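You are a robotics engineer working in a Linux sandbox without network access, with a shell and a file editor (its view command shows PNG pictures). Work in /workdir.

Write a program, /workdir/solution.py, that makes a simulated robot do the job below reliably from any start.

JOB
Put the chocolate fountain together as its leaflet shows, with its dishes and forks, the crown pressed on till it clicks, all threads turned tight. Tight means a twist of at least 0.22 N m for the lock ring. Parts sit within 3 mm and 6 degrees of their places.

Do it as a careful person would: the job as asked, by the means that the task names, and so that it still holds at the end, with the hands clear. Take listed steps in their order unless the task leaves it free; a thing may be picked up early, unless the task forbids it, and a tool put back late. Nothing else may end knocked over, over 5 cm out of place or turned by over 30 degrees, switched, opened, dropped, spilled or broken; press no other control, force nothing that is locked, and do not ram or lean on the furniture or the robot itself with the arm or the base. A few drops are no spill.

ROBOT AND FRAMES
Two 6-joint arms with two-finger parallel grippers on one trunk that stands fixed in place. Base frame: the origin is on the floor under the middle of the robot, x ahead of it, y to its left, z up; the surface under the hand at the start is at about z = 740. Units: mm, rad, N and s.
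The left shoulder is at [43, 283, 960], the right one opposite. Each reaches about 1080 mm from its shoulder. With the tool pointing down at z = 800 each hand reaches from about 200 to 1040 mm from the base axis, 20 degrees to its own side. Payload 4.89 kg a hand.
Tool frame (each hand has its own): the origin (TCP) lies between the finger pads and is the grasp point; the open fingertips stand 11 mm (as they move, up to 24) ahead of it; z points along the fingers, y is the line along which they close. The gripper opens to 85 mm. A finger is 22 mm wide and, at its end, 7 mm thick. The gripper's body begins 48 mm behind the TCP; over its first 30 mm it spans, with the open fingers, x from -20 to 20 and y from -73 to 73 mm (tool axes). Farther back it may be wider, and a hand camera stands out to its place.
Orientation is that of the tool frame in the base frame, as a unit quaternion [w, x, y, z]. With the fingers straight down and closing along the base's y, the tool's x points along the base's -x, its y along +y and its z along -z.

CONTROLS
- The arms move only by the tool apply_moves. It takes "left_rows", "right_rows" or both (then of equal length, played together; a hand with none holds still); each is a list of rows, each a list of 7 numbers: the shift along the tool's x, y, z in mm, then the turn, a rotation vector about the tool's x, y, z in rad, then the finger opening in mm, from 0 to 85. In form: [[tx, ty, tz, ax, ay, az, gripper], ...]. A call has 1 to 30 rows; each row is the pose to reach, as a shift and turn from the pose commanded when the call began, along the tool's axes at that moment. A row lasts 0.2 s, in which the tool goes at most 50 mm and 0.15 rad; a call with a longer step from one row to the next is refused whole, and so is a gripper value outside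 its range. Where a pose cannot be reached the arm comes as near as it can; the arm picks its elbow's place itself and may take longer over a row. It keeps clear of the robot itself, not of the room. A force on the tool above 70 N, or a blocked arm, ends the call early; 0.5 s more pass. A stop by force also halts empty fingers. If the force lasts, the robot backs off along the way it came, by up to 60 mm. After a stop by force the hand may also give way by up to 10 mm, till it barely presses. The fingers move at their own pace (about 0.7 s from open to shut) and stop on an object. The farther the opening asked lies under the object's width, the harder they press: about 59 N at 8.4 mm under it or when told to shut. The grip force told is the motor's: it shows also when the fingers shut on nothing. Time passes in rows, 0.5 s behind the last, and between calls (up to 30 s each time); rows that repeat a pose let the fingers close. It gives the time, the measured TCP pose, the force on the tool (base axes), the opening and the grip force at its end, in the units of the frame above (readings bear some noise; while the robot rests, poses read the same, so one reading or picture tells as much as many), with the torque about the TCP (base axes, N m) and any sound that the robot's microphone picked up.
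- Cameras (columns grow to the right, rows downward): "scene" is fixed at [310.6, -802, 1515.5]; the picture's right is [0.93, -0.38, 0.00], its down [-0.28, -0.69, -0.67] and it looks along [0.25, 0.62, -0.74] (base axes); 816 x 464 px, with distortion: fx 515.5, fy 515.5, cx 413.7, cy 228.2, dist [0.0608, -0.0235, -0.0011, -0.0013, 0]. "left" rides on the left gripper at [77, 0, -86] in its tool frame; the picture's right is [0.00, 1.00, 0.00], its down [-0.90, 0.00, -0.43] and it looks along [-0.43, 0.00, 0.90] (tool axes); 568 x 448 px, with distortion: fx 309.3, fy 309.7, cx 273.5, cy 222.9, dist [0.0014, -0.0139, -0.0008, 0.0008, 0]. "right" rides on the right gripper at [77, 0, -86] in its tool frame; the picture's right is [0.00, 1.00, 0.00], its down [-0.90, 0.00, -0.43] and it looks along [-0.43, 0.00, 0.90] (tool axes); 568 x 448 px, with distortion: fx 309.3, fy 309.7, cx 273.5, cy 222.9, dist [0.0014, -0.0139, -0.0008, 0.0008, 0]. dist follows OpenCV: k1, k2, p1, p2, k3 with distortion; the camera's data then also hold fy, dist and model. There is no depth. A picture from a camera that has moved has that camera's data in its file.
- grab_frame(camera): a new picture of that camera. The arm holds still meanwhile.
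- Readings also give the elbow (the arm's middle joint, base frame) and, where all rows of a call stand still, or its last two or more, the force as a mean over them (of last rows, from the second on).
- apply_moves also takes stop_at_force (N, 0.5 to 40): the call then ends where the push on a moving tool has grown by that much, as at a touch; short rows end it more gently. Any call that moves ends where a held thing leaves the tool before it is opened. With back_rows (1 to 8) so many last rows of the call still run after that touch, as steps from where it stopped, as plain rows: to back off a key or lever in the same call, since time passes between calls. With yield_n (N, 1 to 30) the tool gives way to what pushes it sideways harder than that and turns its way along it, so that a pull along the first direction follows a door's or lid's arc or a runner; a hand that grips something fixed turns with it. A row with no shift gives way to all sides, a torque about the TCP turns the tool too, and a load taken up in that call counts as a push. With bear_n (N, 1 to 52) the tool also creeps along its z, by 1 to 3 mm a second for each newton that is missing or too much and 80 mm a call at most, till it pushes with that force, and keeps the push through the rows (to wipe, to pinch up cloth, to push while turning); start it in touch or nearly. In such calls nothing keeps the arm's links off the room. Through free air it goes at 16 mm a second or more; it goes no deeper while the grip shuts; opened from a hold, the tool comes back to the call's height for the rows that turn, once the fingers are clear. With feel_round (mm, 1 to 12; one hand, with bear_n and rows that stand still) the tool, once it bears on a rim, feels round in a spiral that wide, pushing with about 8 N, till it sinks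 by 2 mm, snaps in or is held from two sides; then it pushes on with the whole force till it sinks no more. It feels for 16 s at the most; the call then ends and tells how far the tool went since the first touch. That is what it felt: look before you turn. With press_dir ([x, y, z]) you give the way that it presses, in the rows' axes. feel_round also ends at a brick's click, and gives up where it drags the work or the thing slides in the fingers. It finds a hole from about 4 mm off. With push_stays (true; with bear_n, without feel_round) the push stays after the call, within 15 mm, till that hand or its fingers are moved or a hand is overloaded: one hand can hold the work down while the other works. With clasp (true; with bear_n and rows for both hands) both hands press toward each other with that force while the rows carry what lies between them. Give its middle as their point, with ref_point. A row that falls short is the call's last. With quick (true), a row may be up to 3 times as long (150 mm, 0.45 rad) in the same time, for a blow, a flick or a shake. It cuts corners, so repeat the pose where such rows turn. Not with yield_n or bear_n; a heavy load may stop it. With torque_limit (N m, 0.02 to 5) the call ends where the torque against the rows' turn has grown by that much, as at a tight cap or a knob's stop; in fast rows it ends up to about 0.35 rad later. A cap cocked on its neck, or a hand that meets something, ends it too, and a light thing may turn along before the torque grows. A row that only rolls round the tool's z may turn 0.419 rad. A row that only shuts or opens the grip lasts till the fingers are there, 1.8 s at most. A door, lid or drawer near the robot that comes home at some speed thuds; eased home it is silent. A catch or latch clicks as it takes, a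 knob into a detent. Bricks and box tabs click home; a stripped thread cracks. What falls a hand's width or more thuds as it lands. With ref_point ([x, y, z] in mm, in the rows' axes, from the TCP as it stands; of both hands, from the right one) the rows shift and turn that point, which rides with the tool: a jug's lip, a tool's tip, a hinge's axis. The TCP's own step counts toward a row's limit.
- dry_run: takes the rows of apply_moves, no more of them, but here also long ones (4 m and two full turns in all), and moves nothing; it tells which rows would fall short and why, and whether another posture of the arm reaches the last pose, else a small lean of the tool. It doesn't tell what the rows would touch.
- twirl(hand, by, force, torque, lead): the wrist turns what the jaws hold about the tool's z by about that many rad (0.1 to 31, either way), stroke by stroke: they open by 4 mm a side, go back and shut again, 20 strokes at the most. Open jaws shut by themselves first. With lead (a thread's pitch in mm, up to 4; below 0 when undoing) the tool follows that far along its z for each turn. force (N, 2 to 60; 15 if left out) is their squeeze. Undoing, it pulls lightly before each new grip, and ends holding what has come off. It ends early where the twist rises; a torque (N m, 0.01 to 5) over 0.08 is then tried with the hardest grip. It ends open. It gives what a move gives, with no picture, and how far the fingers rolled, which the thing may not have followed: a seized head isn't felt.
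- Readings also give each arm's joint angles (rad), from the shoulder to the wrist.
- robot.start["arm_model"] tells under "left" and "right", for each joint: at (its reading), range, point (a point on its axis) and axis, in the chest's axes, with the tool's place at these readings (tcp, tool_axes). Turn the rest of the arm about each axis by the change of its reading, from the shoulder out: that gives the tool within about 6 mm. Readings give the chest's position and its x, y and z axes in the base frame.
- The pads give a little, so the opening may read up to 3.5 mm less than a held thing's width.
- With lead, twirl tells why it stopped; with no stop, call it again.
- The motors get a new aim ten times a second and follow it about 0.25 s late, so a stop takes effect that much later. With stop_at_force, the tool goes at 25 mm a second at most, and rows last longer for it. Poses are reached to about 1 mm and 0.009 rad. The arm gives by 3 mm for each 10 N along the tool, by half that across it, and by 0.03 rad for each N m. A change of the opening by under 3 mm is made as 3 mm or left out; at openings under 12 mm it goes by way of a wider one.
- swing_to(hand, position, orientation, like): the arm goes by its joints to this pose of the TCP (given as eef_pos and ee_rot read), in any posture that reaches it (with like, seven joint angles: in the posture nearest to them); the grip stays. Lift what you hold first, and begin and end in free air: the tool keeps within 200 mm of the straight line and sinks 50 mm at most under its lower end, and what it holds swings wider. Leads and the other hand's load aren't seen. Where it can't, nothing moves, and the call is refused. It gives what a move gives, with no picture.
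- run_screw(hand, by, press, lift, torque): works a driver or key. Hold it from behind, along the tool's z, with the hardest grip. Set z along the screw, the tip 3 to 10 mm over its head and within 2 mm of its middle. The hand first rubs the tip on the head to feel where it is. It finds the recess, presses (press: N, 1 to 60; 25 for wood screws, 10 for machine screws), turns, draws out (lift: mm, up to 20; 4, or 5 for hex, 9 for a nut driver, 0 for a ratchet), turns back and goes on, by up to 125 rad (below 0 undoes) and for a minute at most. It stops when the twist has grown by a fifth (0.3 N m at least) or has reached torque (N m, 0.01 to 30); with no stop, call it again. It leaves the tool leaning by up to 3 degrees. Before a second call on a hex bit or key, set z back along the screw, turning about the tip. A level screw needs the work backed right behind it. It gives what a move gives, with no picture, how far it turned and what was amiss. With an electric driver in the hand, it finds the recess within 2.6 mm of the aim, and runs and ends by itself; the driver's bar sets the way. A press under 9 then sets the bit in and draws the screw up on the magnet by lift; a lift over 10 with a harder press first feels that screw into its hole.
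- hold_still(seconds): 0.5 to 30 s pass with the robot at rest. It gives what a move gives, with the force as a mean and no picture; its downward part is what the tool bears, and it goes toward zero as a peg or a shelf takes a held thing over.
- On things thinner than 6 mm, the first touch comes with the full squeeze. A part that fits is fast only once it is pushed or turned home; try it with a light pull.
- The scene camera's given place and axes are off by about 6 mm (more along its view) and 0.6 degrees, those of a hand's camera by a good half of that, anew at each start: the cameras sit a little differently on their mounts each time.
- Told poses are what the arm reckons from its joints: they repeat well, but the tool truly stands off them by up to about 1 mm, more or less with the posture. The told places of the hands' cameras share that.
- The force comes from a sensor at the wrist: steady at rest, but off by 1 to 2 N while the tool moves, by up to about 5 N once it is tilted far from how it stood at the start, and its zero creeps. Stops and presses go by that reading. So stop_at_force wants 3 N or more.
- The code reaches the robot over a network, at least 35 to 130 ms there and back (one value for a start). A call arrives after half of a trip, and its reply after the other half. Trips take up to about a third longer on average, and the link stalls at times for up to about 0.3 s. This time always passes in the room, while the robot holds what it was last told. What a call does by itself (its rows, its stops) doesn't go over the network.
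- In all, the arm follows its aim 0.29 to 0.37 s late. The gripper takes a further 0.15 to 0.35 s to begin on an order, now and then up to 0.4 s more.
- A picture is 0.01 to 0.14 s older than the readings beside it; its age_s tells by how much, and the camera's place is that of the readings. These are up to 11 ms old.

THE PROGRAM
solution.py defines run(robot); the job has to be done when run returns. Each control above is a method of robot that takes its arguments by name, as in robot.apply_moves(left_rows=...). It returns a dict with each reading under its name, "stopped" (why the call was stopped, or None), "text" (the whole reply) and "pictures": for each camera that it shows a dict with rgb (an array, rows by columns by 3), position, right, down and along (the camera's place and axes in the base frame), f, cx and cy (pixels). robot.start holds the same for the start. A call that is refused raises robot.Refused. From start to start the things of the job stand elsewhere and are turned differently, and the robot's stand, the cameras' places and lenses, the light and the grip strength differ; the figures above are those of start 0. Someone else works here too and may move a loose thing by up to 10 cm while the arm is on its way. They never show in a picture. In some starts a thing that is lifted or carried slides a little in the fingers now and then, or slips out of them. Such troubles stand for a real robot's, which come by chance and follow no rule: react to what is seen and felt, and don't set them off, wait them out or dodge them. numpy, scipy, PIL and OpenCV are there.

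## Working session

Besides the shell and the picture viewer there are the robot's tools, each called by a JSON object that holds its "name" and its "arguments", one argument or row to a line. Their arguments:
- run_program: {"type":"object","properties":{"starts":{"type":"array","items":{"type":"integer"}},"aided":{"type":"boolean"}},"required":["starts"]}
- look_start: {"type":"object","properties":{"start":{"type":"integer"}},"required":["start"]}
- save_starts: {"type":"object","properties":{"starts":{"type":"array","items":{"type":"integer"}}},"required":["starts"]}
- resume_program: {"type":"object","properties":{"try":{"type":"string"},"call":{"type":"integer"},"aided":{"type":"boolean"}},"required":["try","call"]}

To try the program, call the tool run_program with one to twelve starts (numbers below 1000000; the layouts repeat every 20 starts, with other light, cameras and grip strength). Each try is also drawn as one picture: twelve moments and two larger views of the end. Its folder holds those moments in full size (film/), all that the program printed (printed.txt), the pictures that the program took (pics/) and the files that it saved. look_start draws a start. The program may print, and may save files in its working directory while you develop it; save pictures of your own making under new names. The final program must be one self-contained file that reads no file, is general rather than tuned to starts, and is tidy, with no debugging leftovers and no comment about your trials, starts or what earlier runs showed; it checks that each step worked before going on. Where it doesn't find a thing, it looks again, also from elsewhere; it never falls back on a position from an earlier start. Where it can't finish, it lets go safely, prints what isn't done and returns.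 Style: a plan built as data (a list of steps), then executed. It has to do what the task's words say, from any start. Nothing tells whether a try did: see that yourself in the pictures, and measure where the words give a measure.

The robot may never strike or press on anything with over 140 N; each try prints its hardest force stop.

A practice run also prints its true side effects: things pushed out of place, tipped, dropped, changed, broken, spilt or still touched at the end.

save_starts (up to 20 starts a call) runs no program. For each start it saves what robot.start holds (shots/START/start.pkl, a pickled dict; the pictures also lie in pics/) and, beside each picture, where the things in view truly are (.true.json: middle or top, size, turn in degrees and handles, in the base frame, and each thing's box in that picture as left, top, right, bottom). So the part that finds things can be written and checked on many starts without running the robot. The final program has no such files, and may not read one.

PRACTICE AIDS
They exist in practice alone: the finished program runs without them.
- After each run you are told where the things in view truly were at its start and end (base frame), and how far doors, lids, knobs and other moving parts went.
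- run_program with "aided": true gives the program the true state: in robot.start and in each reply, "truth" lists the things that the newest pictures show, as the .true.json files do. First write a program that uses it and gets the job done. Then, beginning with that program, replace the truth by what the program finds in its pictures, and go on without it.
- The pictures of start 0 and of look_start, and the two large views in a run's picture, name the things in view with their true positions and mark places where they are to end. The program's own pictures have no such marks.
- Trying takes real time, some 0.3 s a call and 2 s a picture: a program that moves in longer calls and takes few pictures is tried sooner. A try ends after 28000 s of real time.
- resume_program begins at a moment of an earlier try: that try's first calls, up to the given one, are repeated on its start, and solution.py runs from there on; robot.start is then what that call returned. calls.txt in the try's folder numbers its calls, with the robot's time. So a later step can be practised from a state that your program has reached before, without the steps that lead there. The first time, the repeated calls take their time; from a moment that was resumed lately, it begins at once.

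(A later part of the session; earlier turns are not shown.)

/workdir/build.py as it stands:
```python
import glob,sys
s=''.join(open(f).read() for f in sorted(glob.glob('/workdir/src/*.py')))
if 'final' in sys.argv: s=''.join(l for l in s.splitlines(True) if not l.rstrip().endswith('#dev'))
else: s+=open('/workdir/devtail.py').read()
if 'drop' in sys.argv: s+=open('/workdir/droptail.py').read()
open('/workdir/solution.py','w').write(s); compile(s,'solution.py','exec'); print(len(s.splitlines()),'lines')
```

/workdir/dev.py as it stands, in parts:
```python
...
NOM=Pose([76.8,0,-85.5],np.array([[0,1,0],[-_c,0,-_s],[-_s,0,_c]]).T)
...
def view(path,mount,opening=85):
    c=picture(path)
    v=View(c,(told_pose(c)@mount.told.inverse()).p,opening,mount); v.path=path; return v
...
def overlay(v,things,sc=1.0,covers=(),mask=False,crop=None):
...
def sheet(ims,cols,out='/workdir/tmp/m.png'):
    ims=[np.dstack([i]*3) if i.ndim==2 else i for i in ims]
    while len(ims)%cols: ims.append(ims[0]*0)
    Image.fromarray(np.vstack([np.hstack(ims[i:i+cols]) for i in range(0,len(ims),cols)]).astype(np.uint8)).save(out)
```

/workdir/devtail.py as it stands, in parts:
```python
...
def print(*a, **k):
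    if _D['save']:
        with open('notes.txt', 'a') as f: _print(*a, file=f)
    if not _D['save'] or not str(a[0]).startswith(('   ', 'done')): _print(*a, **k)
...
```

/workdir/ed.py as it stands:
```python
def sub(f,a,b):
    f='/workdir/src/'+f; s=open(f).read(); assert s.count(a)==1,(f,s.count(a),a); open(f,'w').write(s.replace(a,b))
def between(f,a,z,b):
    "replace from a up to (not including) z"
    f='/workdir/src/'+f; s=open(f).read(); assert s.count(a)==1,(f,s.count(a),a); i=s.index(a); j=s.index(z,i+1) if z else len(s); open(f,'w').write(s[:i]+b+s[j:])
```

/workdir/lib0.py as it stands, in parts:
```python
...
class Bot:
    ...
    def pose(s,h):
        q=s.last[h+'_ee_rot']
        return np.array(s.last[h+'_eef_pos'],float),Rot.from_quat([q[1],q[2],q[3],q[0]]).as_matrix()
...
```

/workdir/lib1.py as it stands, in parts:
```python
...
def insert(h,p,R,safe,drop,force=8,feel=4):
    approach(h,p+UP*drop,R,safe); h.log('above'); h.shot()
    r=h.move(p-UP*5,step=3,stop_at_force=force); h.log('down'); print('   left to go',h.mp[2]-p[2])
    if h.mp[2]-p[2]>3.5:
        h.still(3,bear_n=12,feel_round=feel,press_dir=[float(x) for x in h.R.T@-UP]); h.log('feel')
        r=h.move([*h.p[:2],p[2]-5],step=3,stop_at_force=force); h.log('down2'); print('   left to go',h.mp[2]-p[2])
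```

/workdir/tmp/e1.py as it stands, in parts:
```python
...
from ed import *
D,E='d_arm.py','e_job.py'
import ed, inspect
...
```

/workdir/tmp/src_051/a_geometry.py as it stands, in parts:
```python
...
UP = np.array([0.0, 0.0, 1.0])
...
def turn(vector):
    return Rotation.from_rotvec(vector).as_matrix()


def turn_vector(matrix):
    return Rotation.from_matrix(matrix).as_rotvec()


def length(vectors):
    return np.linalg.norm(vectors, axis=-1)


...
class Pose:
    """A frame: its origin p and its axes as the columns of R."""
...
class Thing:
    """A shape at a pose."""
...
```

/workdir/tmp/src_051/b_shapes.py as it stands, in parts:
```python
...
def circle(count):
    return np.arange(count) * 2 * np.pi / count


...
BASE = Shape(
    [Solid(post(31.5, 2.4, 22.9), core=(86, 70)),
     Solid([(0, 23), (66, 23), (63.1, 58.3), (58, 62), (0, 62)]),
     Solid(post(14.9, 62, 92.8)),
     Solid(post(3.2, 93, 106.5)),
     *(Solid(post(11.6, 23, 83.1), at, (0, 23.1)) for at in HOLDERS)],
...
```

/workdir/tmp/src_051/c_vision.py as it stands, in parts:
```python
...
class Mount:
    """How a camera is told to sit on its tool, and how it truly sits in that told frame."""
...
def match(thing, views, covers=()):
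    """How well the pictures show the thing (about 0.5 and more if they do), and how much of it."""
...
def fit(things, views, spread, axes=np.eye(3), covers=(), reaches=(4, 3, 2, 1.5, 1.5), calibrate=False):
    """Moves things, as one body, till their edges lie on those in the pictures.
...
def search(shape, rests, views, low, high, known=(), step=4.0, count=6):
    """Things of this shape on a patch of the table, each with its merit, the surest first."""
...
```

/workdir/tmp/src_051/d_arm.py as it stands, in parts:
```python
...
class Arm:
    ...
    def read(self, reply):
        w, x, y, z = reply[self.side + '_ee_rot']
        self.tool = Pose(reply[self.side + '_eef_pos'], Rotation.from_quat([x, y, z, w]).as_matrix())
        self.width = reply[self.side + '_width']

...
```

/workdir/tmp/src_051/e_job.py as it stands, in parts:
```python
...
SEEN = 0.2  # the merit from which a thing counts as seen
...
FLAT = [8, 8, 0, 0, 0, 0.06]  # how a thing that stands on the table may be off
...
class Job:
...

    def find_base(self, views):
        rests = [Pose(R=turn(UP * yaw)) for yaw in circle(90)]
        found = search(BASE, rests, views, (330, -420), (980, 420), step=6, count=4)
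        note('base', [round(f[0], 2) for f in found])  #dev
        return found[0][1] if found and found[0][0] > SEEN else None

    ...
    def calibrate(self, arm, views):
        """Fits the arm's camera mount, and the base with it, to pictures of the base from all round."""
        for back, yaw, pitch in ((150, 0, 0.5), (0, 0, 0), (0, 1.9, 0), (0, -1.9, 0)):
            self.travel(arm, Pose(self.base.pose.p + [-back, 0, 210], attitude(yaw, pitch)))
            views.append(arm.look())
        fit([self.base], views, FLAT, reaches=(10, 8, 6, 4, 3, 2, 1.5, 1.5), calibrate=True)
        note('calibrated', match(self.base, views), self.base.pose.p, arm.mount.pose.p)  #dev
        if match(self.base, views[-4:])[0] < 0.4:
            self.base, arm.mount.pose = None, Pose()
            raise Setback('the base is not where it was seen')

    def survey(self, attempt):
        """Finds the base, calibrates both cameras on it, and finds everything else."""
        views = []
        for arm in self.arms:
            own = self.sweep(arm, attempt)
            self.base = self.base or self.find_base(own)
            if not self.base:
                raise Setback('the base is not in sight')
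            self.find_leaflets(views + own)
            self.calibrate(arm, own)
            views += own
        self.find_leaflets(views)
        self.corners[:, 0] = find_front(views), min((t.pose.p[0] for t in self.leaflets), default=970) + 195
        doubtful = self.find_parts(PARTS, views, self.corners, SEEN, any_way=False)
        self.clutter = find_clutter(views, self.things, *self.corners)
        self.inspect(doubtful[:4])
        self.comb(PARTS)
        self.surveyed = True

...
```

```bash
cd /workdir && python3 - <<'E'
from PIL import Image, ImageDraw
import glob
def pics(run): return [p for p in sorted(glob.glob(run+'/pics/*.png')) if not p.split('/')[-1].startswith('000')]
f=[]
for s,k in ((410,34),(411,34),(415,33),(417,37)): f.append(pics(f'runs/052_start{s}')[k])
f+=pics('runs/052_start418')[-2:]
im=Image.new('RGB',(568*3,448*2))
for i,p in enumerate(f):
    a=Image.open(p).convert('RGB').resize((568,448)); ImageDraw.Draw(a).text((5,5),p[9:],fill='yellow'); im.paste(a,(568*(i%3),448*(i//3)))
im.save('tmp/m.png')
E
python3 - <<'E'
import glob
for s in (414,419):
    L=open(f'/workdir/runs/052_start{s}/calls.txt').read().splitlines()
    print(s, ' | '.join(L[95:145] if s==414 else L[:40]))
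    print([p.split('/')[-1][:-4] for p in sorted(glob.glob(f'/workdir/runs/052_start{s}/pics/*.png'))][:60])
E
```

```text
414 96 250.1 s apply_moves | 97 252.4 s apply_moves | 98 321.0 s twirl | 99 344.4 s twirl | 100 346.1 s apply_moves | 101 346.2 s grab_frame | 102 352.2 s apply_moves | 103 355.9 s apply_moves | 104 356.0 s grab_frame | 105 358.6 s apply_moves | 106 362.1 s apply_moves | 107 362.2 s grab_frame | 108 366.1 s apply_moves | 109 368.1 s apply_moves | 110 371.2 s apply_moves | 111 371.3 s grab_frame | 112 375.0 s apply_moves | 113 377.3 s apply_moves | 114 379.2 s apply_moves | 115 379.3 s grab_frame | 116 382.9 s apply_moves | 117 385.2 s apply_moves | 118 387.1 s apply_moves | 119 388.0 s apply_moves | 120 390.7 s apply_moves | 121 395.9 s apply_moves | 122 397.6 s apply_moves | 123 399.7 s apply_moves | 124 402.1 s apply_moves | 125 402.2 s grab_frame | 126 407.4 s apply_moves | 127 407.5 s grab_frame | 128 438.8 s apply_moves | 129 438.9 s grab_frame | 130 444.2 s apply_moves | 131 444.3 s grab_frame | 132 447.6 s apply_moves | 133 447.7 s grab_frame | 134 466.2 s apply_moves | 135 466.3 s grab_frame | 136 467.9 s apply_moves | 137 471.4 s apply_moves | 138 471.5 s grab_frame | 139 474.7 s apply_moves | 140 476.6 s apply_moves | 141 479.8 s apply_moves | 142 479.8 s grab_frame | 143 482.6 s apply_moves | 144 485.0 s apply_moves | 145 486.6 s apply_moves
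['000_left', '000_right', '000_scene', '003_left', '006_left', '008_left', '011_left', '014_left', '016_left', '019_left', '022_left', '026_right', '028_right', '031_right', '033_right', '036_right', '038_right', '041_right', '044_right', '047_right', '050_right', '055_right', '062_right', '064_right', '068_right', '072_right', '079_right', '082_left', '086_left', '091_left', '097_left', '102_right', '105_right', '110_right', '115_right', '118_right', '126_right', '129_left', '132_left', '137_left', '141_left', '152_left', '154_left', '157_left', '159_left', '161_left', '164_left', '167_left', '171_left', '176_left', '179_left', '182_left', '186_left', '188_left', '190_left', '197_left', '199_left', '202_left', '206_left', '213_left']
419 1 2.8 s apply_moves | 2 4.1 s apply_moves | 3 4.2 s grab_frame | 4 6.7 s apply_moves | 5 6.8 s grab_frame | 6 10.3 s apply_moves | 7 10.4 s grab_frame | 8 13.8 s apply_moves | 9 13.9 s grab_frame | 10 33.7 s apply_moves | 11 33.8 s grab_frame | 12 35.7 s apply_moves | 13 35.8 s grab_frame | 14 39.5 s apply_moves | 15 39.6 s grab_frame | 16 46.1 s apply_moves | 17 46.2 s grab_frame | 18 51.7 s apply_moves | 19 51.7 s grab_frame | 20 55.2 s apply_moves | 21 55.3 s grab_frame | 22 58.9 s apply_moves | 23 59.0 s grab_frame | 24 62.4 s apply_moves | 25 62.5 s grab_frame | 26 79.8 s apply_moves | 27 79.8 s grab_frame | 28 81.9 s apply_moves | 29 82.0 s grab_frame | 30 85.8 s apply_moves | 31 85.9 s grab_frame | 32 92.5 s apply_moves | 33 92.6 s grab_frame | 34 100.2 s apply_moves | 35 101.9 s apply_moves | 36 102.0 s grab_frame | 37 104.6 s apply_moves | 38 104.7 s grab_frame | 39 107.5 s apply_moves | 40 107.5 s grab_frame
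['000_left', '000_right', '000_scene', '003_left', '006_left', '008_left', '011_left', '014_left', '016_left', '019_left', '022_left', '025_left', '027_left', '030_left', '032_left', '035_left', '037_left', '040_left', '043_left', '047_right', '049_right', '052_right', '054_right', '057_right', '059_right', '061_right', '064_right', '067_right', '070_right', '075_right', '081_right', '083_right', '087_right', '091_right', '099_right', '103_left', '106_left', '111_left', '113_left', '119_left', '122_right', '125_right', '130_right', '136_right', '138_right', '146_right', '149_left', '152_left', '157_left', '162_left', '164_left', '168_left', '172_left', '179_left', '181_left', '184_left', '188_left', '195_left', '198_right', '201_right']
```

View /workdir/tmp/m.png

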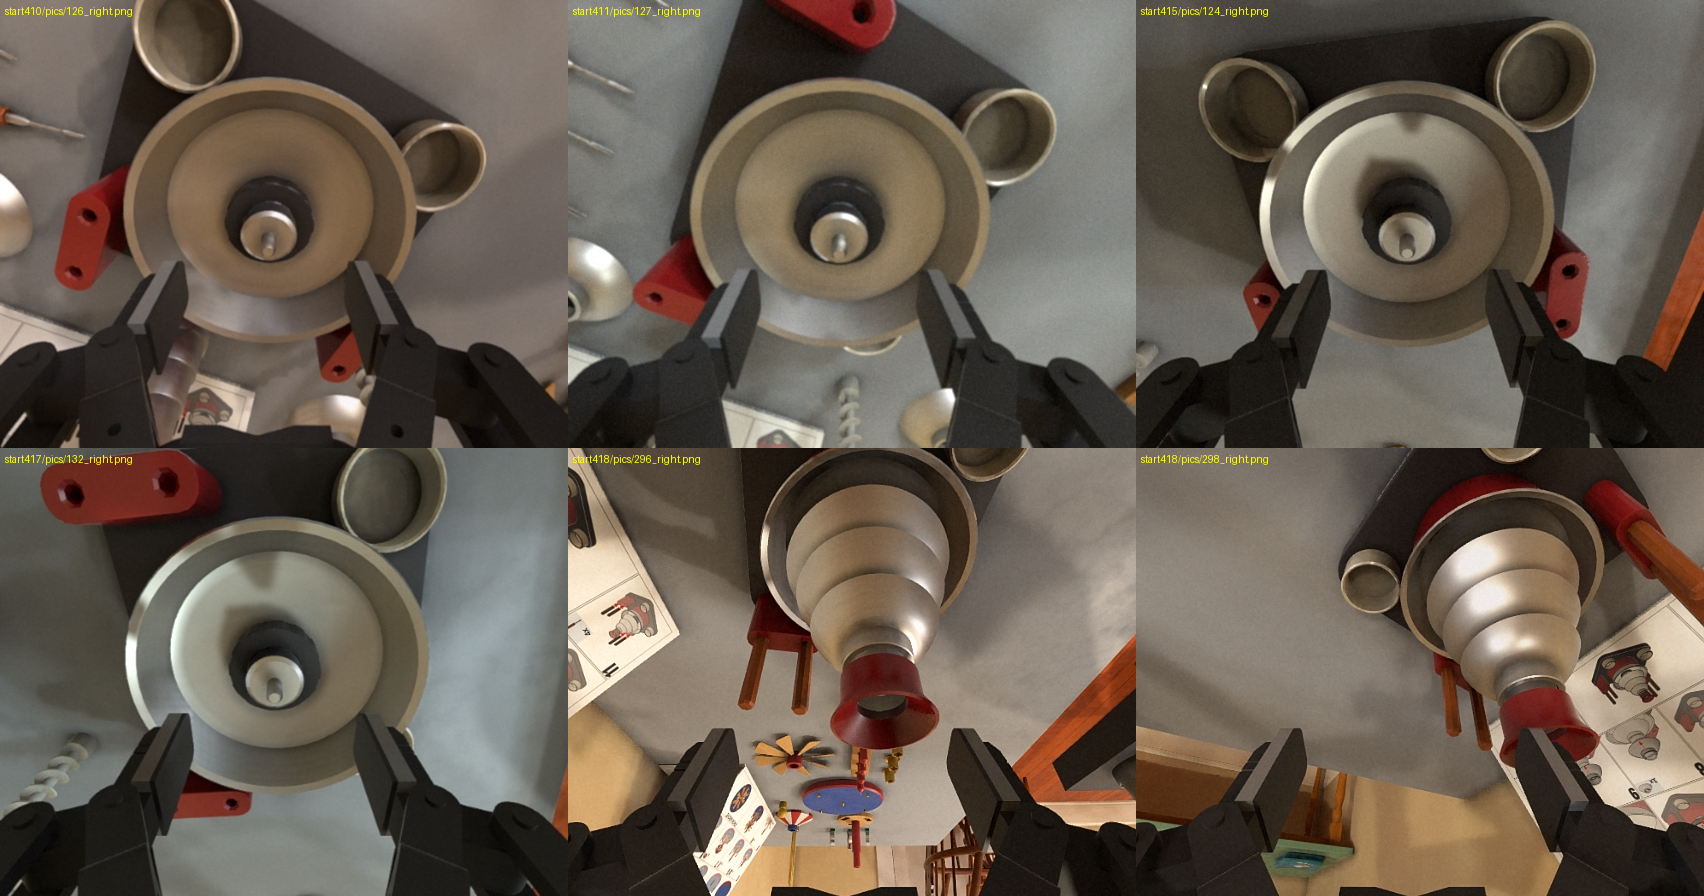

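```bash
cd /workdir && python3 - <<'E'
from PIL import Image, ImageDraw
import glob
f=[f'runs/052_start414/pics/{n}_left.png' for n in (137,141,152,154,157,159)]
f=[f'runs/052_start414/pics/{n}_left.png' for n in (129,132,137,141,152,176)]+[f'runs/052_start419/pics/{n}_left.png' for n in ('003','006','008','011','016','019')]
im=Image.new('RGB',(500*4,394*3))
for i,p in enumerate(f):
    a=Image.open(p).convert('RGB').resize((500,394)); ImageDraw.Draw(a).text((5,5),p[9:],fill='yellow'); im.paste(a,(500*(i%4),394*(i//4)))
im.save('tmp/m.png')
E
```

```text
(no output)
```

View /workdir/tmp/m.png

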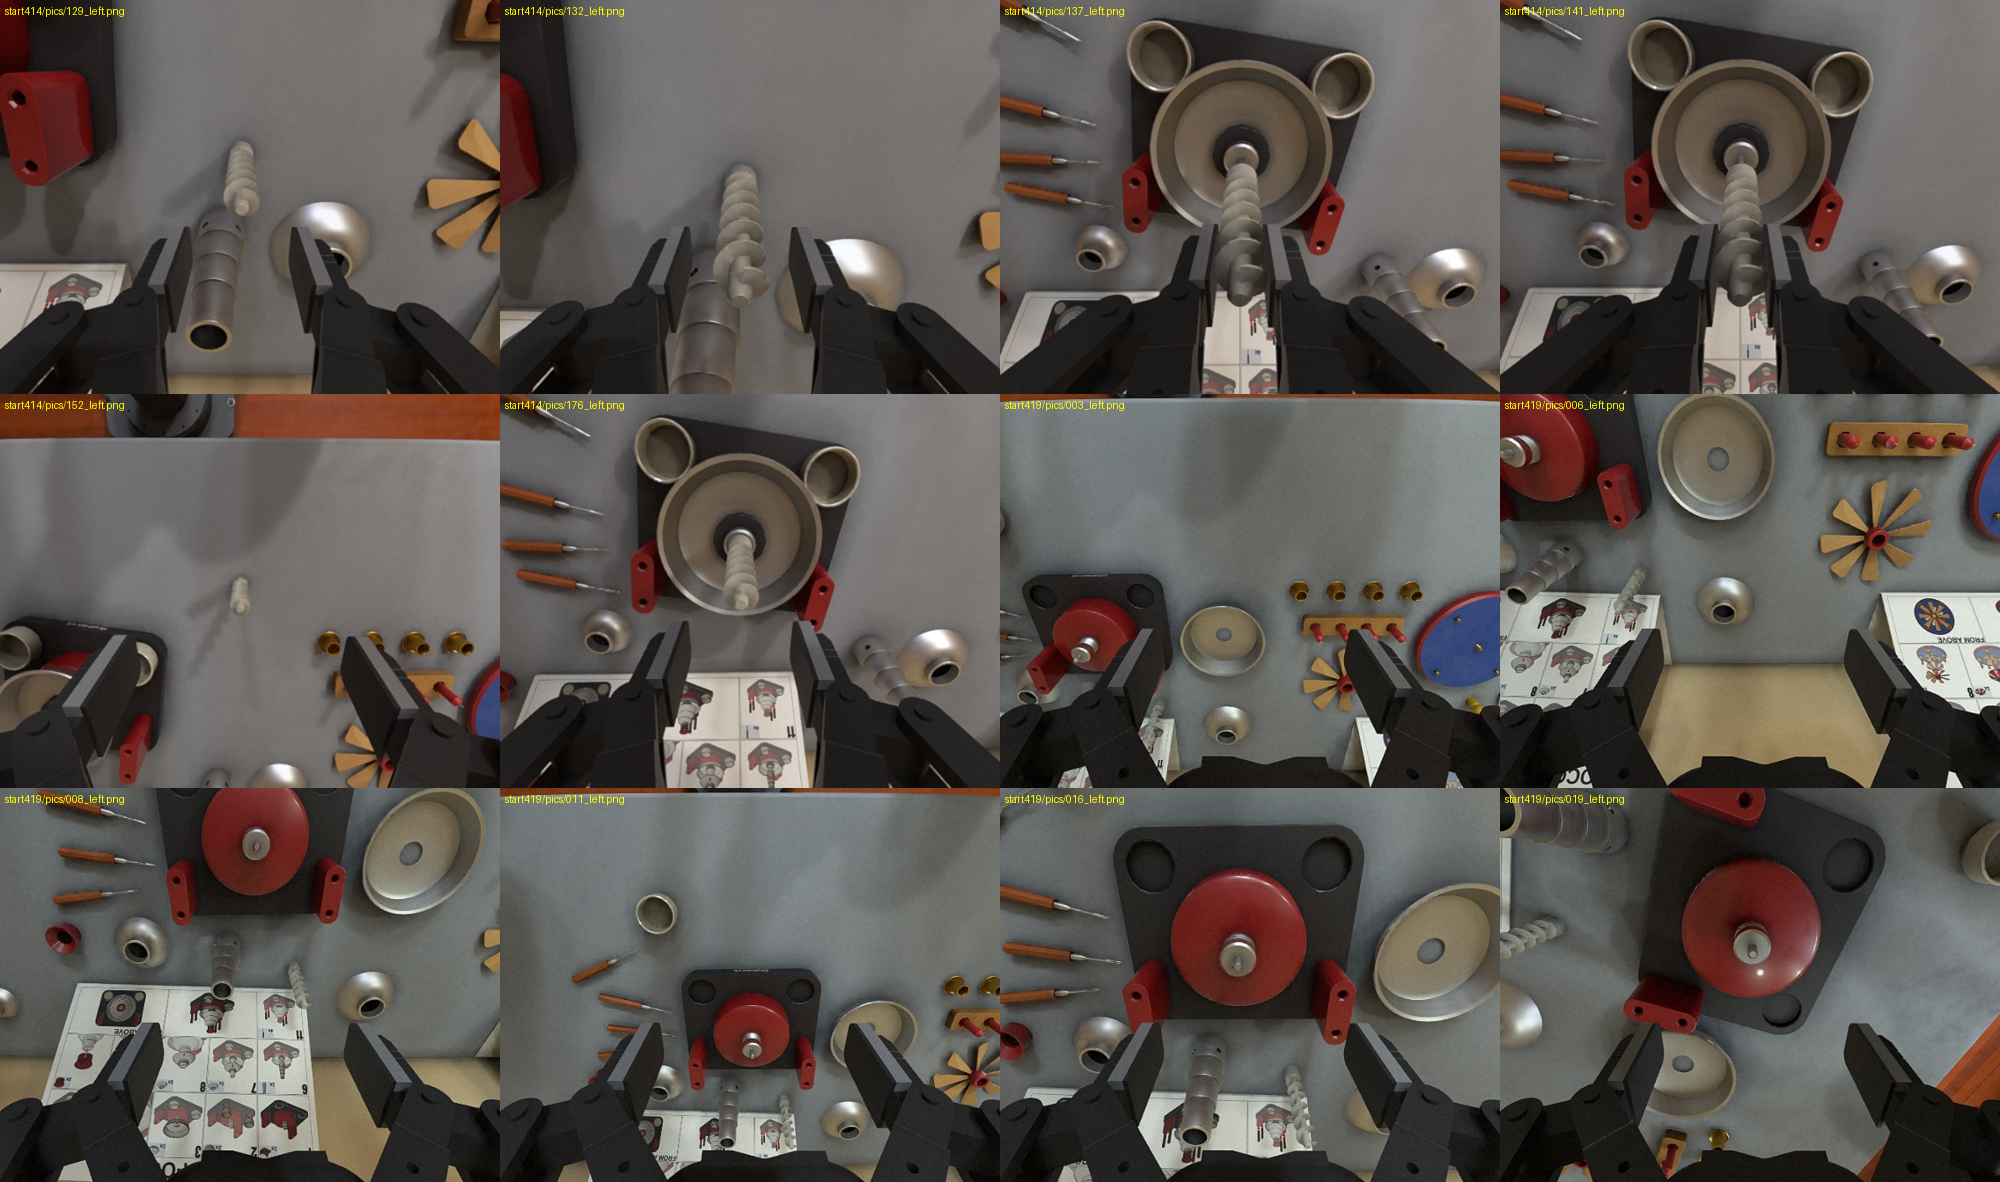

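```bash
cd /workdir && cat runs/052_start419/pics/016_left.json | head -40; cat rep.py; grep -h "^calibrated\| calibrated" runs/*/notes.txt | awk '{print}' | python3 -c "
import sys,re
v=[]
for l in sys.stdin:
    m=re.search(r'calibrated[^0-9]*(?:64\()?([0-9.]+)',l)
    if m: v.append(l.strip()[:110])
print(len(v)); print('\n'.join(v[-6:]))
"
```

```text
{"position": [571.8, 39.9, 1035.6], "right": [-0.0028, 1.0, -0.0015], "down": [0.9029, 0.0031, 0.4299], "along": [0.4299, -0.0001, -0.9029], "f": 309.3, "cx": 273.5, "cy": 222.9, "fy": 309.7, "dist": [0.0014, -0.0139, -0.0008, 0.0008, 0], "model": "radial", "age_s": 0.03}# replay helpers: views and states of an earlier run
from dev import *
import dev, pickle
KIND={p.name:p for p in PARTS}; KIND.update(base=BASE,leaflet=LEAFLET)
class Run:
    def __init__(s,d):
        s.d=glob.glob('/workdir/runs/*'+d)[-1] if not d.startswith('/') else d; s.log=pickle.load(open(s.d+'/log.pkl','rb'))
        s.files=[f for f in sorted(glob.glob(s.d+'/pics/*.png'),key=lambda f:int(os.path.basename(f).split('_')[0])) if '/000_' not in f]
    def view(s,n,late=True):
        e=s.log[n-1]; c=picture(s.files[n-1]); m=Mount(Pose(*e['told']) if 'told' in e else Pose(*e['tool']).inverse()@told_pose(c))
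        m.pose=Pose(*([x for x in s.log if x['side']==e['side']][-1] if late else e)['mount']); v=View(c,e['tool'][0],e['width'],m); v.n=n; dev._D['truth']=e['truth']; return v
    def things(s,n): return [Thing(KIND[k],Pose(p,R)) for k,p,R in s.log[n-1]['things']]
    def held(s,n):
        h=s.log[n-1]['held']; return h and Thing(KIND[h[0]],Pose(h[1],h[2]))
195
calibrated (0.6555381147863243, 5.673585911798228) [645.3 -90.9 740. ] [ 3.3 -0.3 10.6]
calibrated (0.612083318849736, 6.258748465882972) [645.3 -91.  740. ] [4.4 1.2 6.8]
calibrated (0.6578459912443466, 6.480540201158623) [723.4 -35.4 740. ] [-0.7  0.5  2.3]
calibrated (0.6197664575114712, 6.24827148626697) [723.  -35.2 740. ] [-0.3 -1.3 -3.3]
calibrated (0.5942643553637169, 5.38300691126831) [ 546.4 -139.6  740. ] [-0.9  0.1 -2. ]
calibrated (0.6148219832236389, 6.103674228415309) [ 546.4 -139.4  740. ] [ 3.3  1.5 -4.6]
```

```bash
cd /workdir && cat dev.py; cat devtail.py | head -60; grep -H "calibrated" runs/*/notes.txt | python3 -c "
import sys,re
v=[]
for l in sys.stdin:
    m=re.search(r'calibrated \(([0-9.]+)',l)
    if m: v.append((round(float(m.group(1)),2),l.split('/')[1],l[l.index(')')+1:].strip()))
v.sort(); print(len(v))
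for x in v[:12]: print(x)
"
```

```text
# offline helpers
import json,glob,sys,time,os
import numpy as np, cv2
from PIL import Image
np.set_printoptions(precision=2,suppress=True,linewidth=200)
exec(''.join(open(f).read() for f in sorted(glob.glob('/workdir/src/*.py')))+open('/workdir/devtail.py').read())
_D['save']=False; _D['keep']=True
_c,_s=np.cos(0.444),np.sin(0.444)
NOM=Pose([76.8,0,-85.5],np.array([[0,1,0],[-_c,0,-_s],[-_s,0,_c]]).T)
def picture(path):
    c=json.load(open(path.replace('.png','.json'))); c['rgb']=np.array(Image.open(path).convert('RGB')); return c
def view(path,mount,opening=85):
    c=picture(path)
    v=View(c,(told_pose(c)@mount.told.inverse()).p,opening,mount); v.path=path; return v
def survey(s):
    d=glob.glob('/workdir/runs/0[01][09]_start%d'%(100+s))[0]
    F=[f for f in sorted(glob.glob(d+'/pics/*.png')) if '000_' not in f]
    M={'left':Mount(NOM),'right':Mount(NOM)}
    V=[view(f,M['left' if 'left' in f else 'right']) for f in F]
    T={}
    for tag,w,tr in json.load(open(d+'/seen.json')):
        for t in tr or []: T[(t['name'],tuple(t['centre']))]=t
    return V,list(T.values()),M
def overlay(v,things,sc=1.0,covers=(),mask=False,crop=None):
    im=v.rgb.astype(np.uint8).copy()
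    if mask: im[v.free_depth<500]=im[v.free_depth<500]//2+np.array([0,0,70],np.uint8)
    im=cv2.resize(im,None,fx=sc,fy=sc,interpolation=cv2.INTER_CUBIC); c=None
    for t in things:
        P,_,_=v.edges_of(t,[x for x in covers if x is not t])
        for p in v.project(P): cv2.circle(im,tuple(np.round(((p+.5)*sc-.5)*4).astype(int)),2,(0,255,0),-1,cv2.LINE_AA,2)
    if crop:
        m=(v.project(things[0].middle[None])[0]+.5)*sc; im=cv2.getRectSubPix(im,(crop,crop),(float(m[0]),float(m[1])))
    return im[::-1,::-1]
def sheet(ims,cols,out='/workdir/tmp/m.png'):
    ims=[np.dstack([i]*3) if i.ndim==2 else i for i in ims]
    while len(ims)%cols: ims.append(ims[0]*0)
    Image.fromarray(np.vstack([np.hstack(ims[i:i+cols]) for i in range(0,len(ims),cols)]).astype(np.uint8)).save(out)


# ======== development aids
import pickle, time as _time
np.set_printoptions(precision=1, suppress=True, linewidth=220, legacy='1.25')
_D = {'truth': None, 'n': 0, 'job': None, 'last': {}, 'clock': 0, 'log': [], 'save': True, 'keep': False}
_NAMES = {'dish': 'dip dish', 'basin': 'steel basin', 'auger': 'plastic auger', 'tower': 'steel tower', 'crown': 'fountain crown', 'fork': 'dipping fork'}
_print = print
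def print(*a, **k):
    if _D['save']:
        with open('notes.txt', 'a') as f: _print(*a, file=f)
    if not _D['save'] or not str(a[0]).startswith(('   ', 'done')): _print(*a, **k)
def watch(job): _D['job'] = job
def said(arm, reply, options):
    _D['clock'] = reply['clock']; _D['last'][arm.side] = [reply[arm.side + k] for k in ('_eef_pos', '_ee_rot', '_joint angles')]
    extra = [l[:260] for l in reply['text'].split('\n') if l and not l.startswith(('left', 'right', 'chest', 'clock'))]
    extra = [e.replace("the commanded pose now lies on the row's line, as far along as the tool got", '') for e in extra]
    if extra: print('    said t=%.0f' % reply['clock'], arm.tool.p, 'w', arm.width, 'F', reply[arm.side + '_force'], extra)
def shot(arm, view, reply):
    _D['truth'] = reply.get('truth'); _D['n'] += 1; view.n = _D['n']
    job = _D['job']
    _D['log'].append(dict(n=view.n, side=arm.side, tool=(arm.tool.p, arm.tool.R), width=arm.width, told=(arm.mount.told.p, arm.mount.told.R), last=_D['last'].get(arm.side), aim=(arm.aim.p, arm.aim.R), mount=(arm.mount.pose.p, arm.mount.pose.R), truth=_D['truth'],
        held=arm.held and (arm.held.shape.name, arm.held.pose.p, arm.held.pose.R), things=[(getattr(t.shape, 'name', 'base' if t.shape is BASE else 'leaflet'), t.pose.p, t.pose.R) for t in job.things]))
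    pickle.dump(_D['log'], open('log.pkl', 'wb'))
    for thing in job.loose:
        t = _true(thing)
        if t and len([u for u in _D['truth'] if u['name'] == t['name']]) == thing.shape.count and length(thing.middle - t['centre']) > 6 and not getattr(thing, 'told', 0):
            thing.told = 1; print('    TRUTH elsewhere', t['name'], t['centre'], t['tilt'], 'believed', thing.middle, 'pic', view.n, 'tool', arm.tool.p)
def _true(thing):
    name = getattr(thing.shape, 'name', 'fountain base'); name = _NAMES.get(name, name)
    L = [t for t in _D['truth'] or [] if t['name'] == name]
    return min(L, key=lambda t: length(thing.middle - t['centre'])) if L else None
def note(*a, show=None, check=None):
    if check is not None and _true(check):
        t = _true(check); a += ('| err', check.middle - t['centre'], 'tilt', t['tilt'], round(np.degrees(check.pose.lean), 1))
    if show and _D['save']:
        v, things = show; sc = 1.0; im = v.rgb.astype(np.uint8).copy()
        for k, t in enumerate(things):
            for p in v.project(v.edges_of(t, things)[0])[::3]: cv2.circle(im, tuple(np.round(p * 4).astype(int)), 2, (0, 255, 0) if k == 0 else (0, 160, 255), -1, cv2.LINE_AA, 2)
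        cv2.imwrite('ov%03d_%s.jpg' % (v.n, a[0]), im[::-1, ::-1, ::-1]); a += ('#%d' % v.n,)
    print('   ', *a, flush=True)
195
(0.57, '016_start219', '[648.6  29.9 740. ] [ 1.3 -3.   2.7]')
(0.57, '017_start219', '[648.6  30.1 740. ] [ 1.3 -2.6  2.5]')
(0.59, '016_start219', '[649.7  30.4 740. ] [ 3.  -3.5 -5.5]')
(0.59, '016_start221', '[613.1 -15.8 740. ] [-0.8 -1.2  0.1]')
(0.59, '017_start219', '[649.6  30.3 740. ] [ 2.6 -3.1 -5.3]')
(0.59, '017_start221', '[613.1 -15.8 740. ] [-0.9 -1.4  0.1]')
(0.59, '018_start307', '[722.4 -35.5 740. ] [-3.2  0.1 -3. ]')
(0.59, '019_start313', '[483.6  76.6 740. ] [2.3 6.2 2.4]')
(0.59, '019_start315', '[454.9  20.  740. ] [2.3 3.2 1.4]')
(0.59, '020_start315', '[455.   20.1 740. ] [2.2 3.2 1.4]')
(0.59, '022_start313', '[483.4  76.6 740. ] [2.3 6.4 2.5]')
(0.59, '028_start354', '[650.9  13.1 740. ] [-0.5  0.4 -1.9]')
```

```bash
cd /workdir && cat > tmp/cal419.py <<'E'
import sys; sys.path.insert(0,'/workdir')
from dev import *
d='/workdir/runs/052_start419/pics/'
for names in (('003','006','008','011','014','016','019','022'),('025','027','030','032','035','037','040','043')):
    m=Mount(NOM); V=[view(d+n+'_left.png',m) for n in names]
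    rests=[Pose(R=turn(UP*yaw)) for yaw in circle(90)]
    found=search(BASE,rests,V[:4],(330,-420),(980,420),step=6,count=4)
    print([(round(s,2),t.pose.p,round(np.degrees(np.arctan2(t.pose.R[1,0],t.pose.R[0,0])),1)) for s,t in found])
    b=found[0][1]
    print('before',[round(match(b,[v])[0],2) for v in V])
    ims=[overlay(v,[b]) for v in V[4:]]
    fit([b],V,FLAT,reaches=(10,8,6,4,3,2,1.5,1.5),calibrate=True)
    print('after',[round(match(b,[v])[0],2) for v in V],match(b,V[-4:]),b.pose.p,np.degrees(np.arctan2(b.pose.R[1,0],b.pose.R[0,0])),m.pose.p,np.degrees(turn_vector(m.pose.R)))
    if names[0]=='003': sheet(ims+[overlay(v,[b]) for v in V[4:]],4)
E
python3 tmp/cal419.py
```

```text
[(0.28, array([648.4,  39.4, 740. ]), -89.7), (0.06, array([767.8,  40.1, 740. ]), 90.6), (0.05, array([ 641.4, -143.3,  740. ]), -94.2), (0.04, array([ 780.3, -139. ,  740. ]), 97.1)]
before [0.28, 0.37, 0.37, 0.33, 0.25, 0.23, 0.04, 0.03]
after [0.58, 0.6, 0.63, 0.65, 0.6, 0.63, 0.56, 0.6] (0.5975638411559971, 3.7727875837133817) [649.8  30.8 740. ] -89.26676937515981 [-5.8  2.7 -5.9] [-0.  -0.2 -0.1]
[(0.29, array([652.7,  37.2, 740. ]), -89.4), (0.07, array([771.2,  38.8, 740. ]), 90.9), (0.03, array([ 781.4, -141.1,  740. ]), 96.1), (0.02, array([650.4, 232.9, 740. ]), 150.4)]
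before [0.31, 0.3, 0.45, 0.39, 0.19, 0.15, 0.03, 0.07]
after [0.59, 0.62, 0.65, 0.63, 0.61, 0.62, 0.56, 0.6] (0.5966829236716376, 3.777980063577265) [649.8  30.8 740. ] -89.30938337444725 [-5.3  2.6 -5.7] [-0.  -0.3 -0.1]
```

View /workdir/tmp/m.png

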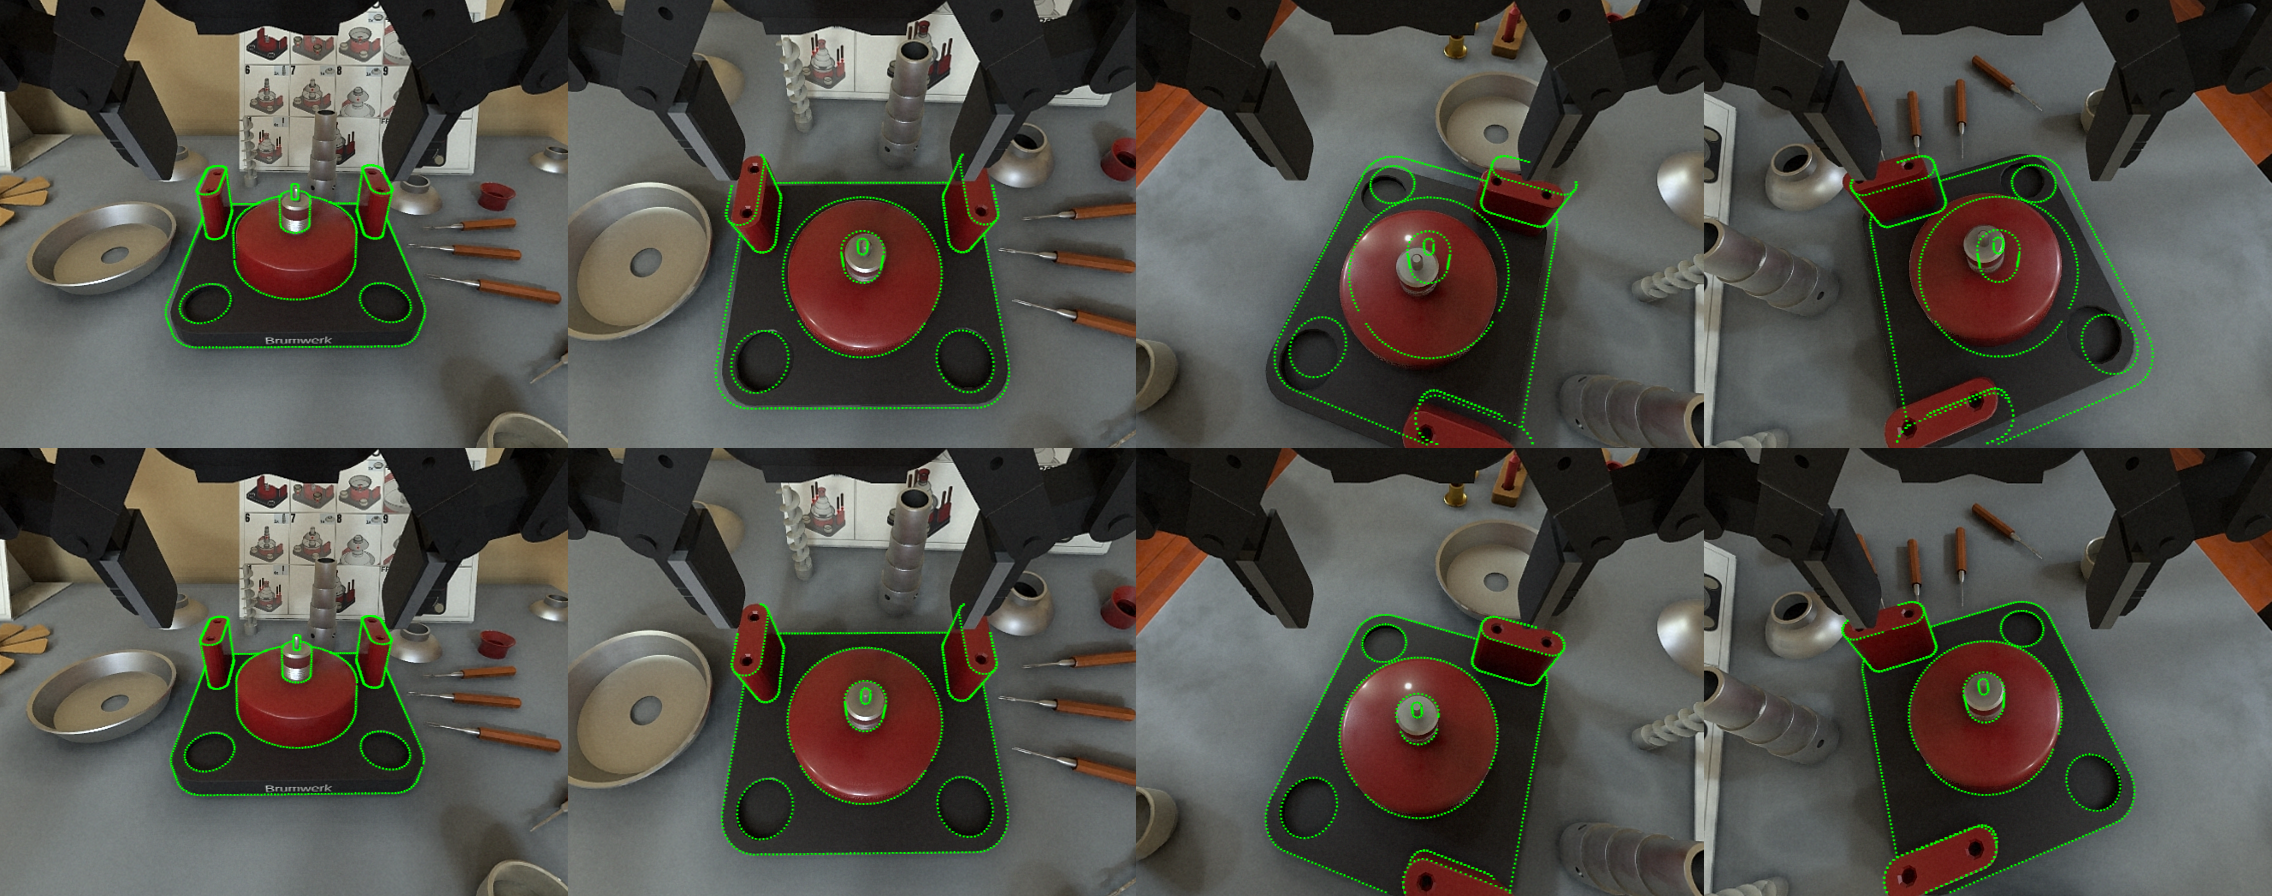

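```bash
cd /workdir && grep -H "calibrated" runs/*/notes.txt | python3 -c "
import sys,re,numpy as np
v={}
for l in sys.stdin:
    b=re.findall(r'\[([^\]]*)\]',l)
    if len(b)==2:
        s=l.split('/')[1].split('start')[1]; p=np.array(b[1].split(),float)
        v.setdefault(s,{})[len(v.get(s,{}))%2 if len(v.get(s,{}))<2 else 0]=p
A=np.array([p for d in v.values() for p in d.values()]); print(len(A),A.mean(0),A.std(0),np.abs(A).max(0))
"; grep -H "^ *base \[" runs/*/notes.txt | python3 -c "
import sys,re
v=sorted({(eval(l[l.index('['):])[0],l.split('/')[1].split('start')[1],l[l.index('['):].strip()) for l in sys.stdin})
print(len(v)); print(*v[:10],sep='\n'); print(max(eval(x[2])[1] for x in v if len(eval(x[2]))>1))
"; nproc; ls -d runs/051* runs/052* | wc -l
```

```text
108 [ 0.15185185  0.65       -0.38518519] [2.07643219 2.11430314 4.46904611] [ 5.8  6.4 13.6]
94
(0.25, '317', '[0.25, 0.02, 0.02, 0.01]')
(0.26, '309', '[0.26, 0.08, 0.05, 0.02]')
(0.26, '317', '[0.26, 0.03, 0.02, 0.0]')
(0.27, '317', '[0.27, 0.03, 0.02, 0.02]')
(0.27, '326', '[0.27, 0.08, 0.05, 0.02]')
(0.27, '333', '[0.27, 0.04, 0.03, 0.02]')
(0.3, '336', '[0.3, 0.07, 0.05, 0.04]')
(0.33, '339', '[0.33, 0.06, 0.06, 0.05]')
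(0.35, '213', '[0.35, 0.04, 0.02, 0.01]')
(0.35, '219', '[0.35, 0.07, 0.07, 0.05]')
0.13
2
20
```

```bash
cd /workdir && cat > tmp/caltest.py <<'E'
import sys; sys.path.insert(0,'/workdir')
from dev import *
from multiprocessing import Pool
VAR={'old':(10,8,6,4,3,2,1.5,1.5),'a':(20,16,12,10,8,6,4,3,2,1.5,1.5),'b':(24,24,16,16,10,6,4,3,2,1.5,1.5),'c':(32,24,24,16,16,10,6,4,3,2,1.5,1.5)}
def one(d):
    F=[f for f in sorted(glob.glob(d+'/pics/*_left.png')) if '/000_' not in f][:8]
    m=Mount(NOM); V=[view(f,m) for f in F]
    rests=[Pose(R=turn(UP*yaw)) for yaw in circle(90)]
    b=search(BASE,rests,V[:4],(330,-420),(980,420),step=6,count=4)[0][1]
    fit([b],V,FLAT,reaches=VAR['b'],calibrate=True); fit([b],V,FLAT,calibrate=True)
    true,pose=m.pose,b.pose; rng=np.random.default_rng(int(d[-3:])); out=[]
    for k in range(4):
        e=rng.normal(size=6); e*=(3+k*0.7)/length(e[:3]); e[3:]=rng.normal(size=3)*1.5
        off=true@Pose(e[:3]*[2.1,2.1,4.5],turn(e[3:]*0.0035))
        m.pose=off
        found=search(BASE,rests,V[:4],(330,-420),(980,420),step=6,count=4)
        ok=length(found[0][1].pose.p-pose.p)<25; res=[]
        for name,r in VAR.items():
            m.pose=off; t=Thing(BASE,found[0][1].pose)
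            fit([t],V,FLAT,reaches=r,calibrate=True)
            res.append(f'{name} {match(t,V[-4:])[0]:.2f} {length(t.pose.p-pose.p):.1f} {length(m.pose.p-true.p):.1f}')
        out.append(f'{d[-3:]} err {e[:3]*[2.1,2.1,4.5]} base {found[0][0]:.2f}/{found[1][0] if len(found)>1 else 0:.2f} {ok} | '+' | '.join(res))
    return '\n'.join(out)
with Pool(2) as p:
    for o in p.imap(one,sorted(glob.glob('/workdir/runs/05[12]_start4*'))): print(o,flush=True)
E
time OMP_NUM_THREADS=1 python3 tmp/caltest.py > tmp/caltest.txt; cat tmp/caltest.txt
```

```text
Still running in the background as job /tmp/bash_jobs.1000/9dedaa072e5c (pid 6347).
```

```bash
cd /workdir && python3 - <<'E'
import re,collections
L=open('tmp/caltest.txt').read().splitlines(); bad=collections.Counter()
for l in L:
    p=l.split(' | '); show=False
    for v in p[1:]:
        n,q,d,m=v.split()
        if float(q)<0.4 or float(d)>1: bad[n]+=1; show|=n!='old'
    b=float(re.search(r'base ([0-9.]+)',l).group(1))
    if b<0.2: bad['base<0.2']+=1; show=True
    if 'False' in l: bad['wrong base']+=1; show=True
    if show: print(l)
print(len(L),bad); print(*L[:4],sep='\n')
E
```

```text
400 err [ 3.  -3.7 13.2] base 0.17/0.05 True | old 0.61 0.1 0.1 | a 0.61 0.0 0.0 | b 0.61 0.0 0.0 | c 0.61 0.0 0.0
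400 err [  8.8   1.7 -12.4] base 0.16/0.05 True | old 0.61 0.0 0.0 | a 0.61 0.0 0.0 | b 0.61 0.0 0.1 | c 0.61 0.0 0.0
403 err [ -0.9   4.4 -13.6] base 0.17/0.04 True | old 0.65 0.0 0.0 | a 0.65 0.0 0.0 | b 0.65 0.0 0.0 | c 0.65 0.0 0.0
404 err [ -1.1   5.6 -15.5] base 0.18/0.04 True | old 0.63 0.0 0.1 | a 0.63 0.0 0.1 | b 0.63 0.0 0.1 | c 0.63 0.0 0.1
404 err [ -1.2  -4.4 -20.8] base 0.19/0.05 True | old 0.63 0.0 0.0 | a 0.63 0.0 0.0 | b 0.63 0.0 0.0 | c 0.63 0.0 0.0
408 err [  6.   -4.6 -16.3] base 0.14/0.06 True | old 0.61 0.0 0.1 | a 0.61 0.0 0.1 | b 0.61 0.0 0.1 | c 0.61 0.0 0.1
409 err [ -3.2   0.9 -18.5] base 0.17/0.08 True | old 0.27 4.3 7.0 | a 0.62 0.0 0.1 | b 0.62 0.0 0.1 | c 0.62 0.0 0.1
410 err [  0.3   7.  -12.8] base 0.18/0.07 True | old 0.38 6.0 5.4 | a 0.61 0.0 0.1 | b 0.61 0.0 0.1 | c 0.61 0.0 0.1
411 err [ -0.6   5.9 -19.1] base 0.17/0.04 True | old 0.64 0.0 0.0 | a 0.64 0.0 0.0 | b 0.64 0.0 0.0 | c 0.64 0.0 0.0
412 err [-7.7  7.2  4.3] base 0.45/0.10 True | old 0.26 13.9 13.6 | a 0.33 6.8 6.6 | b 0.60 0.0 0.0 | c 0.60 0.0 0.0
413 err [  5.5  -1.5 -19.4] base 0.17/0.03 True | old 0.40 3.1 3.1 | a 0.62 0.0 0.0 | b 0.62 0.0 0.1 | c 0.62 0.0 0.0
417 err [ 6.3 -4.3 11.1] base 0.19/0.02 True | old 0.29 10.1 11.0 | a 0.60 0.0 0.1 | b 0.60 0.0 0.1 | c 0.60 0.0 0.1
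418 err [  2.7   1.1 -18.8] base 0.16/0.05 True | old 0.59 0.0 0.0 | a 0.59 0.0 0.0 | b 0.59 0.0 0.0 | c 0.59 0.0 0.0
418 err [  0.9   3.6 -21.5] base 0.14/0.05 True | old 0.59 0.0 0.1 | a 0.59 0.0 0.1 | b 0.59 0.0 0.1 | c 0.59 0.0 0.1
419 err [-2.9 -2.5 14.5] base 0.19/0.04 True | old 0.60 0.0 0.0 | a 0.60 0.0 0.0 | b 0.60 0.0 0.0 | c 0.60 0.0 0.0
80 Counter({'old': 24, 'base<0.2': 14, 'a': 1})
400 err [-2.  -4.6  8.1] base 0.29/0.06 True | old 0.61 0.0 0.1 | a 0.61 0.0 0.1 | b 0.61 0.0 0.1 | c 0.61 0.0 0.1
400 err [ 3.  -3.7 13.2] base 0.17/0.05 True | old 0.61 0.1 0.1 | a 0.61 0.0 0.0 | b 0.61 0.0 0.0 | c 0.61 0.0 0.0
400 err [-6.  -3.1 13.4] base 0.21/0.06 True | old 0.61 0.0 0.1 | a 0.61 0.0 0.1 | b 0.61 0.0 0.1 | c 0.61 0.0 0.0
400 err [  8.8   1.7 -12.4] base 0.16/0.05 True | old 0.61 0.0 0.0 | a 0.61 0.0 0.0 | b 0.61 0.0 0.1 | c 0.61 0.0 0.0
```

```bash
cd /workdir && python3 - <<'E'
from ed import *
sub('e_job.py','reaches=(10, 8, 6, 4, 3, 2, 1.5, 1.5), calibrate=True','reaches=(24, 24, 16, 16, 10, 6, 4, 3, 2, 1.5, 1.5), calibrate=True')
sub('e_job.py','def find_base(self, views):','def find_base(self, views, enough=SEEN):')
sub('e_job.py','found and found[0][0] > SEEN else None','found and found[0][0] > enough else None')
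sub('e_job.py','self.base = self.base or self.find_base(own)\n','self.base = self.base or self.find_base(own, SEEN / 2)  # the calibration bears it out\n')
E
python3 build.py
```

```text
1911 lines
```

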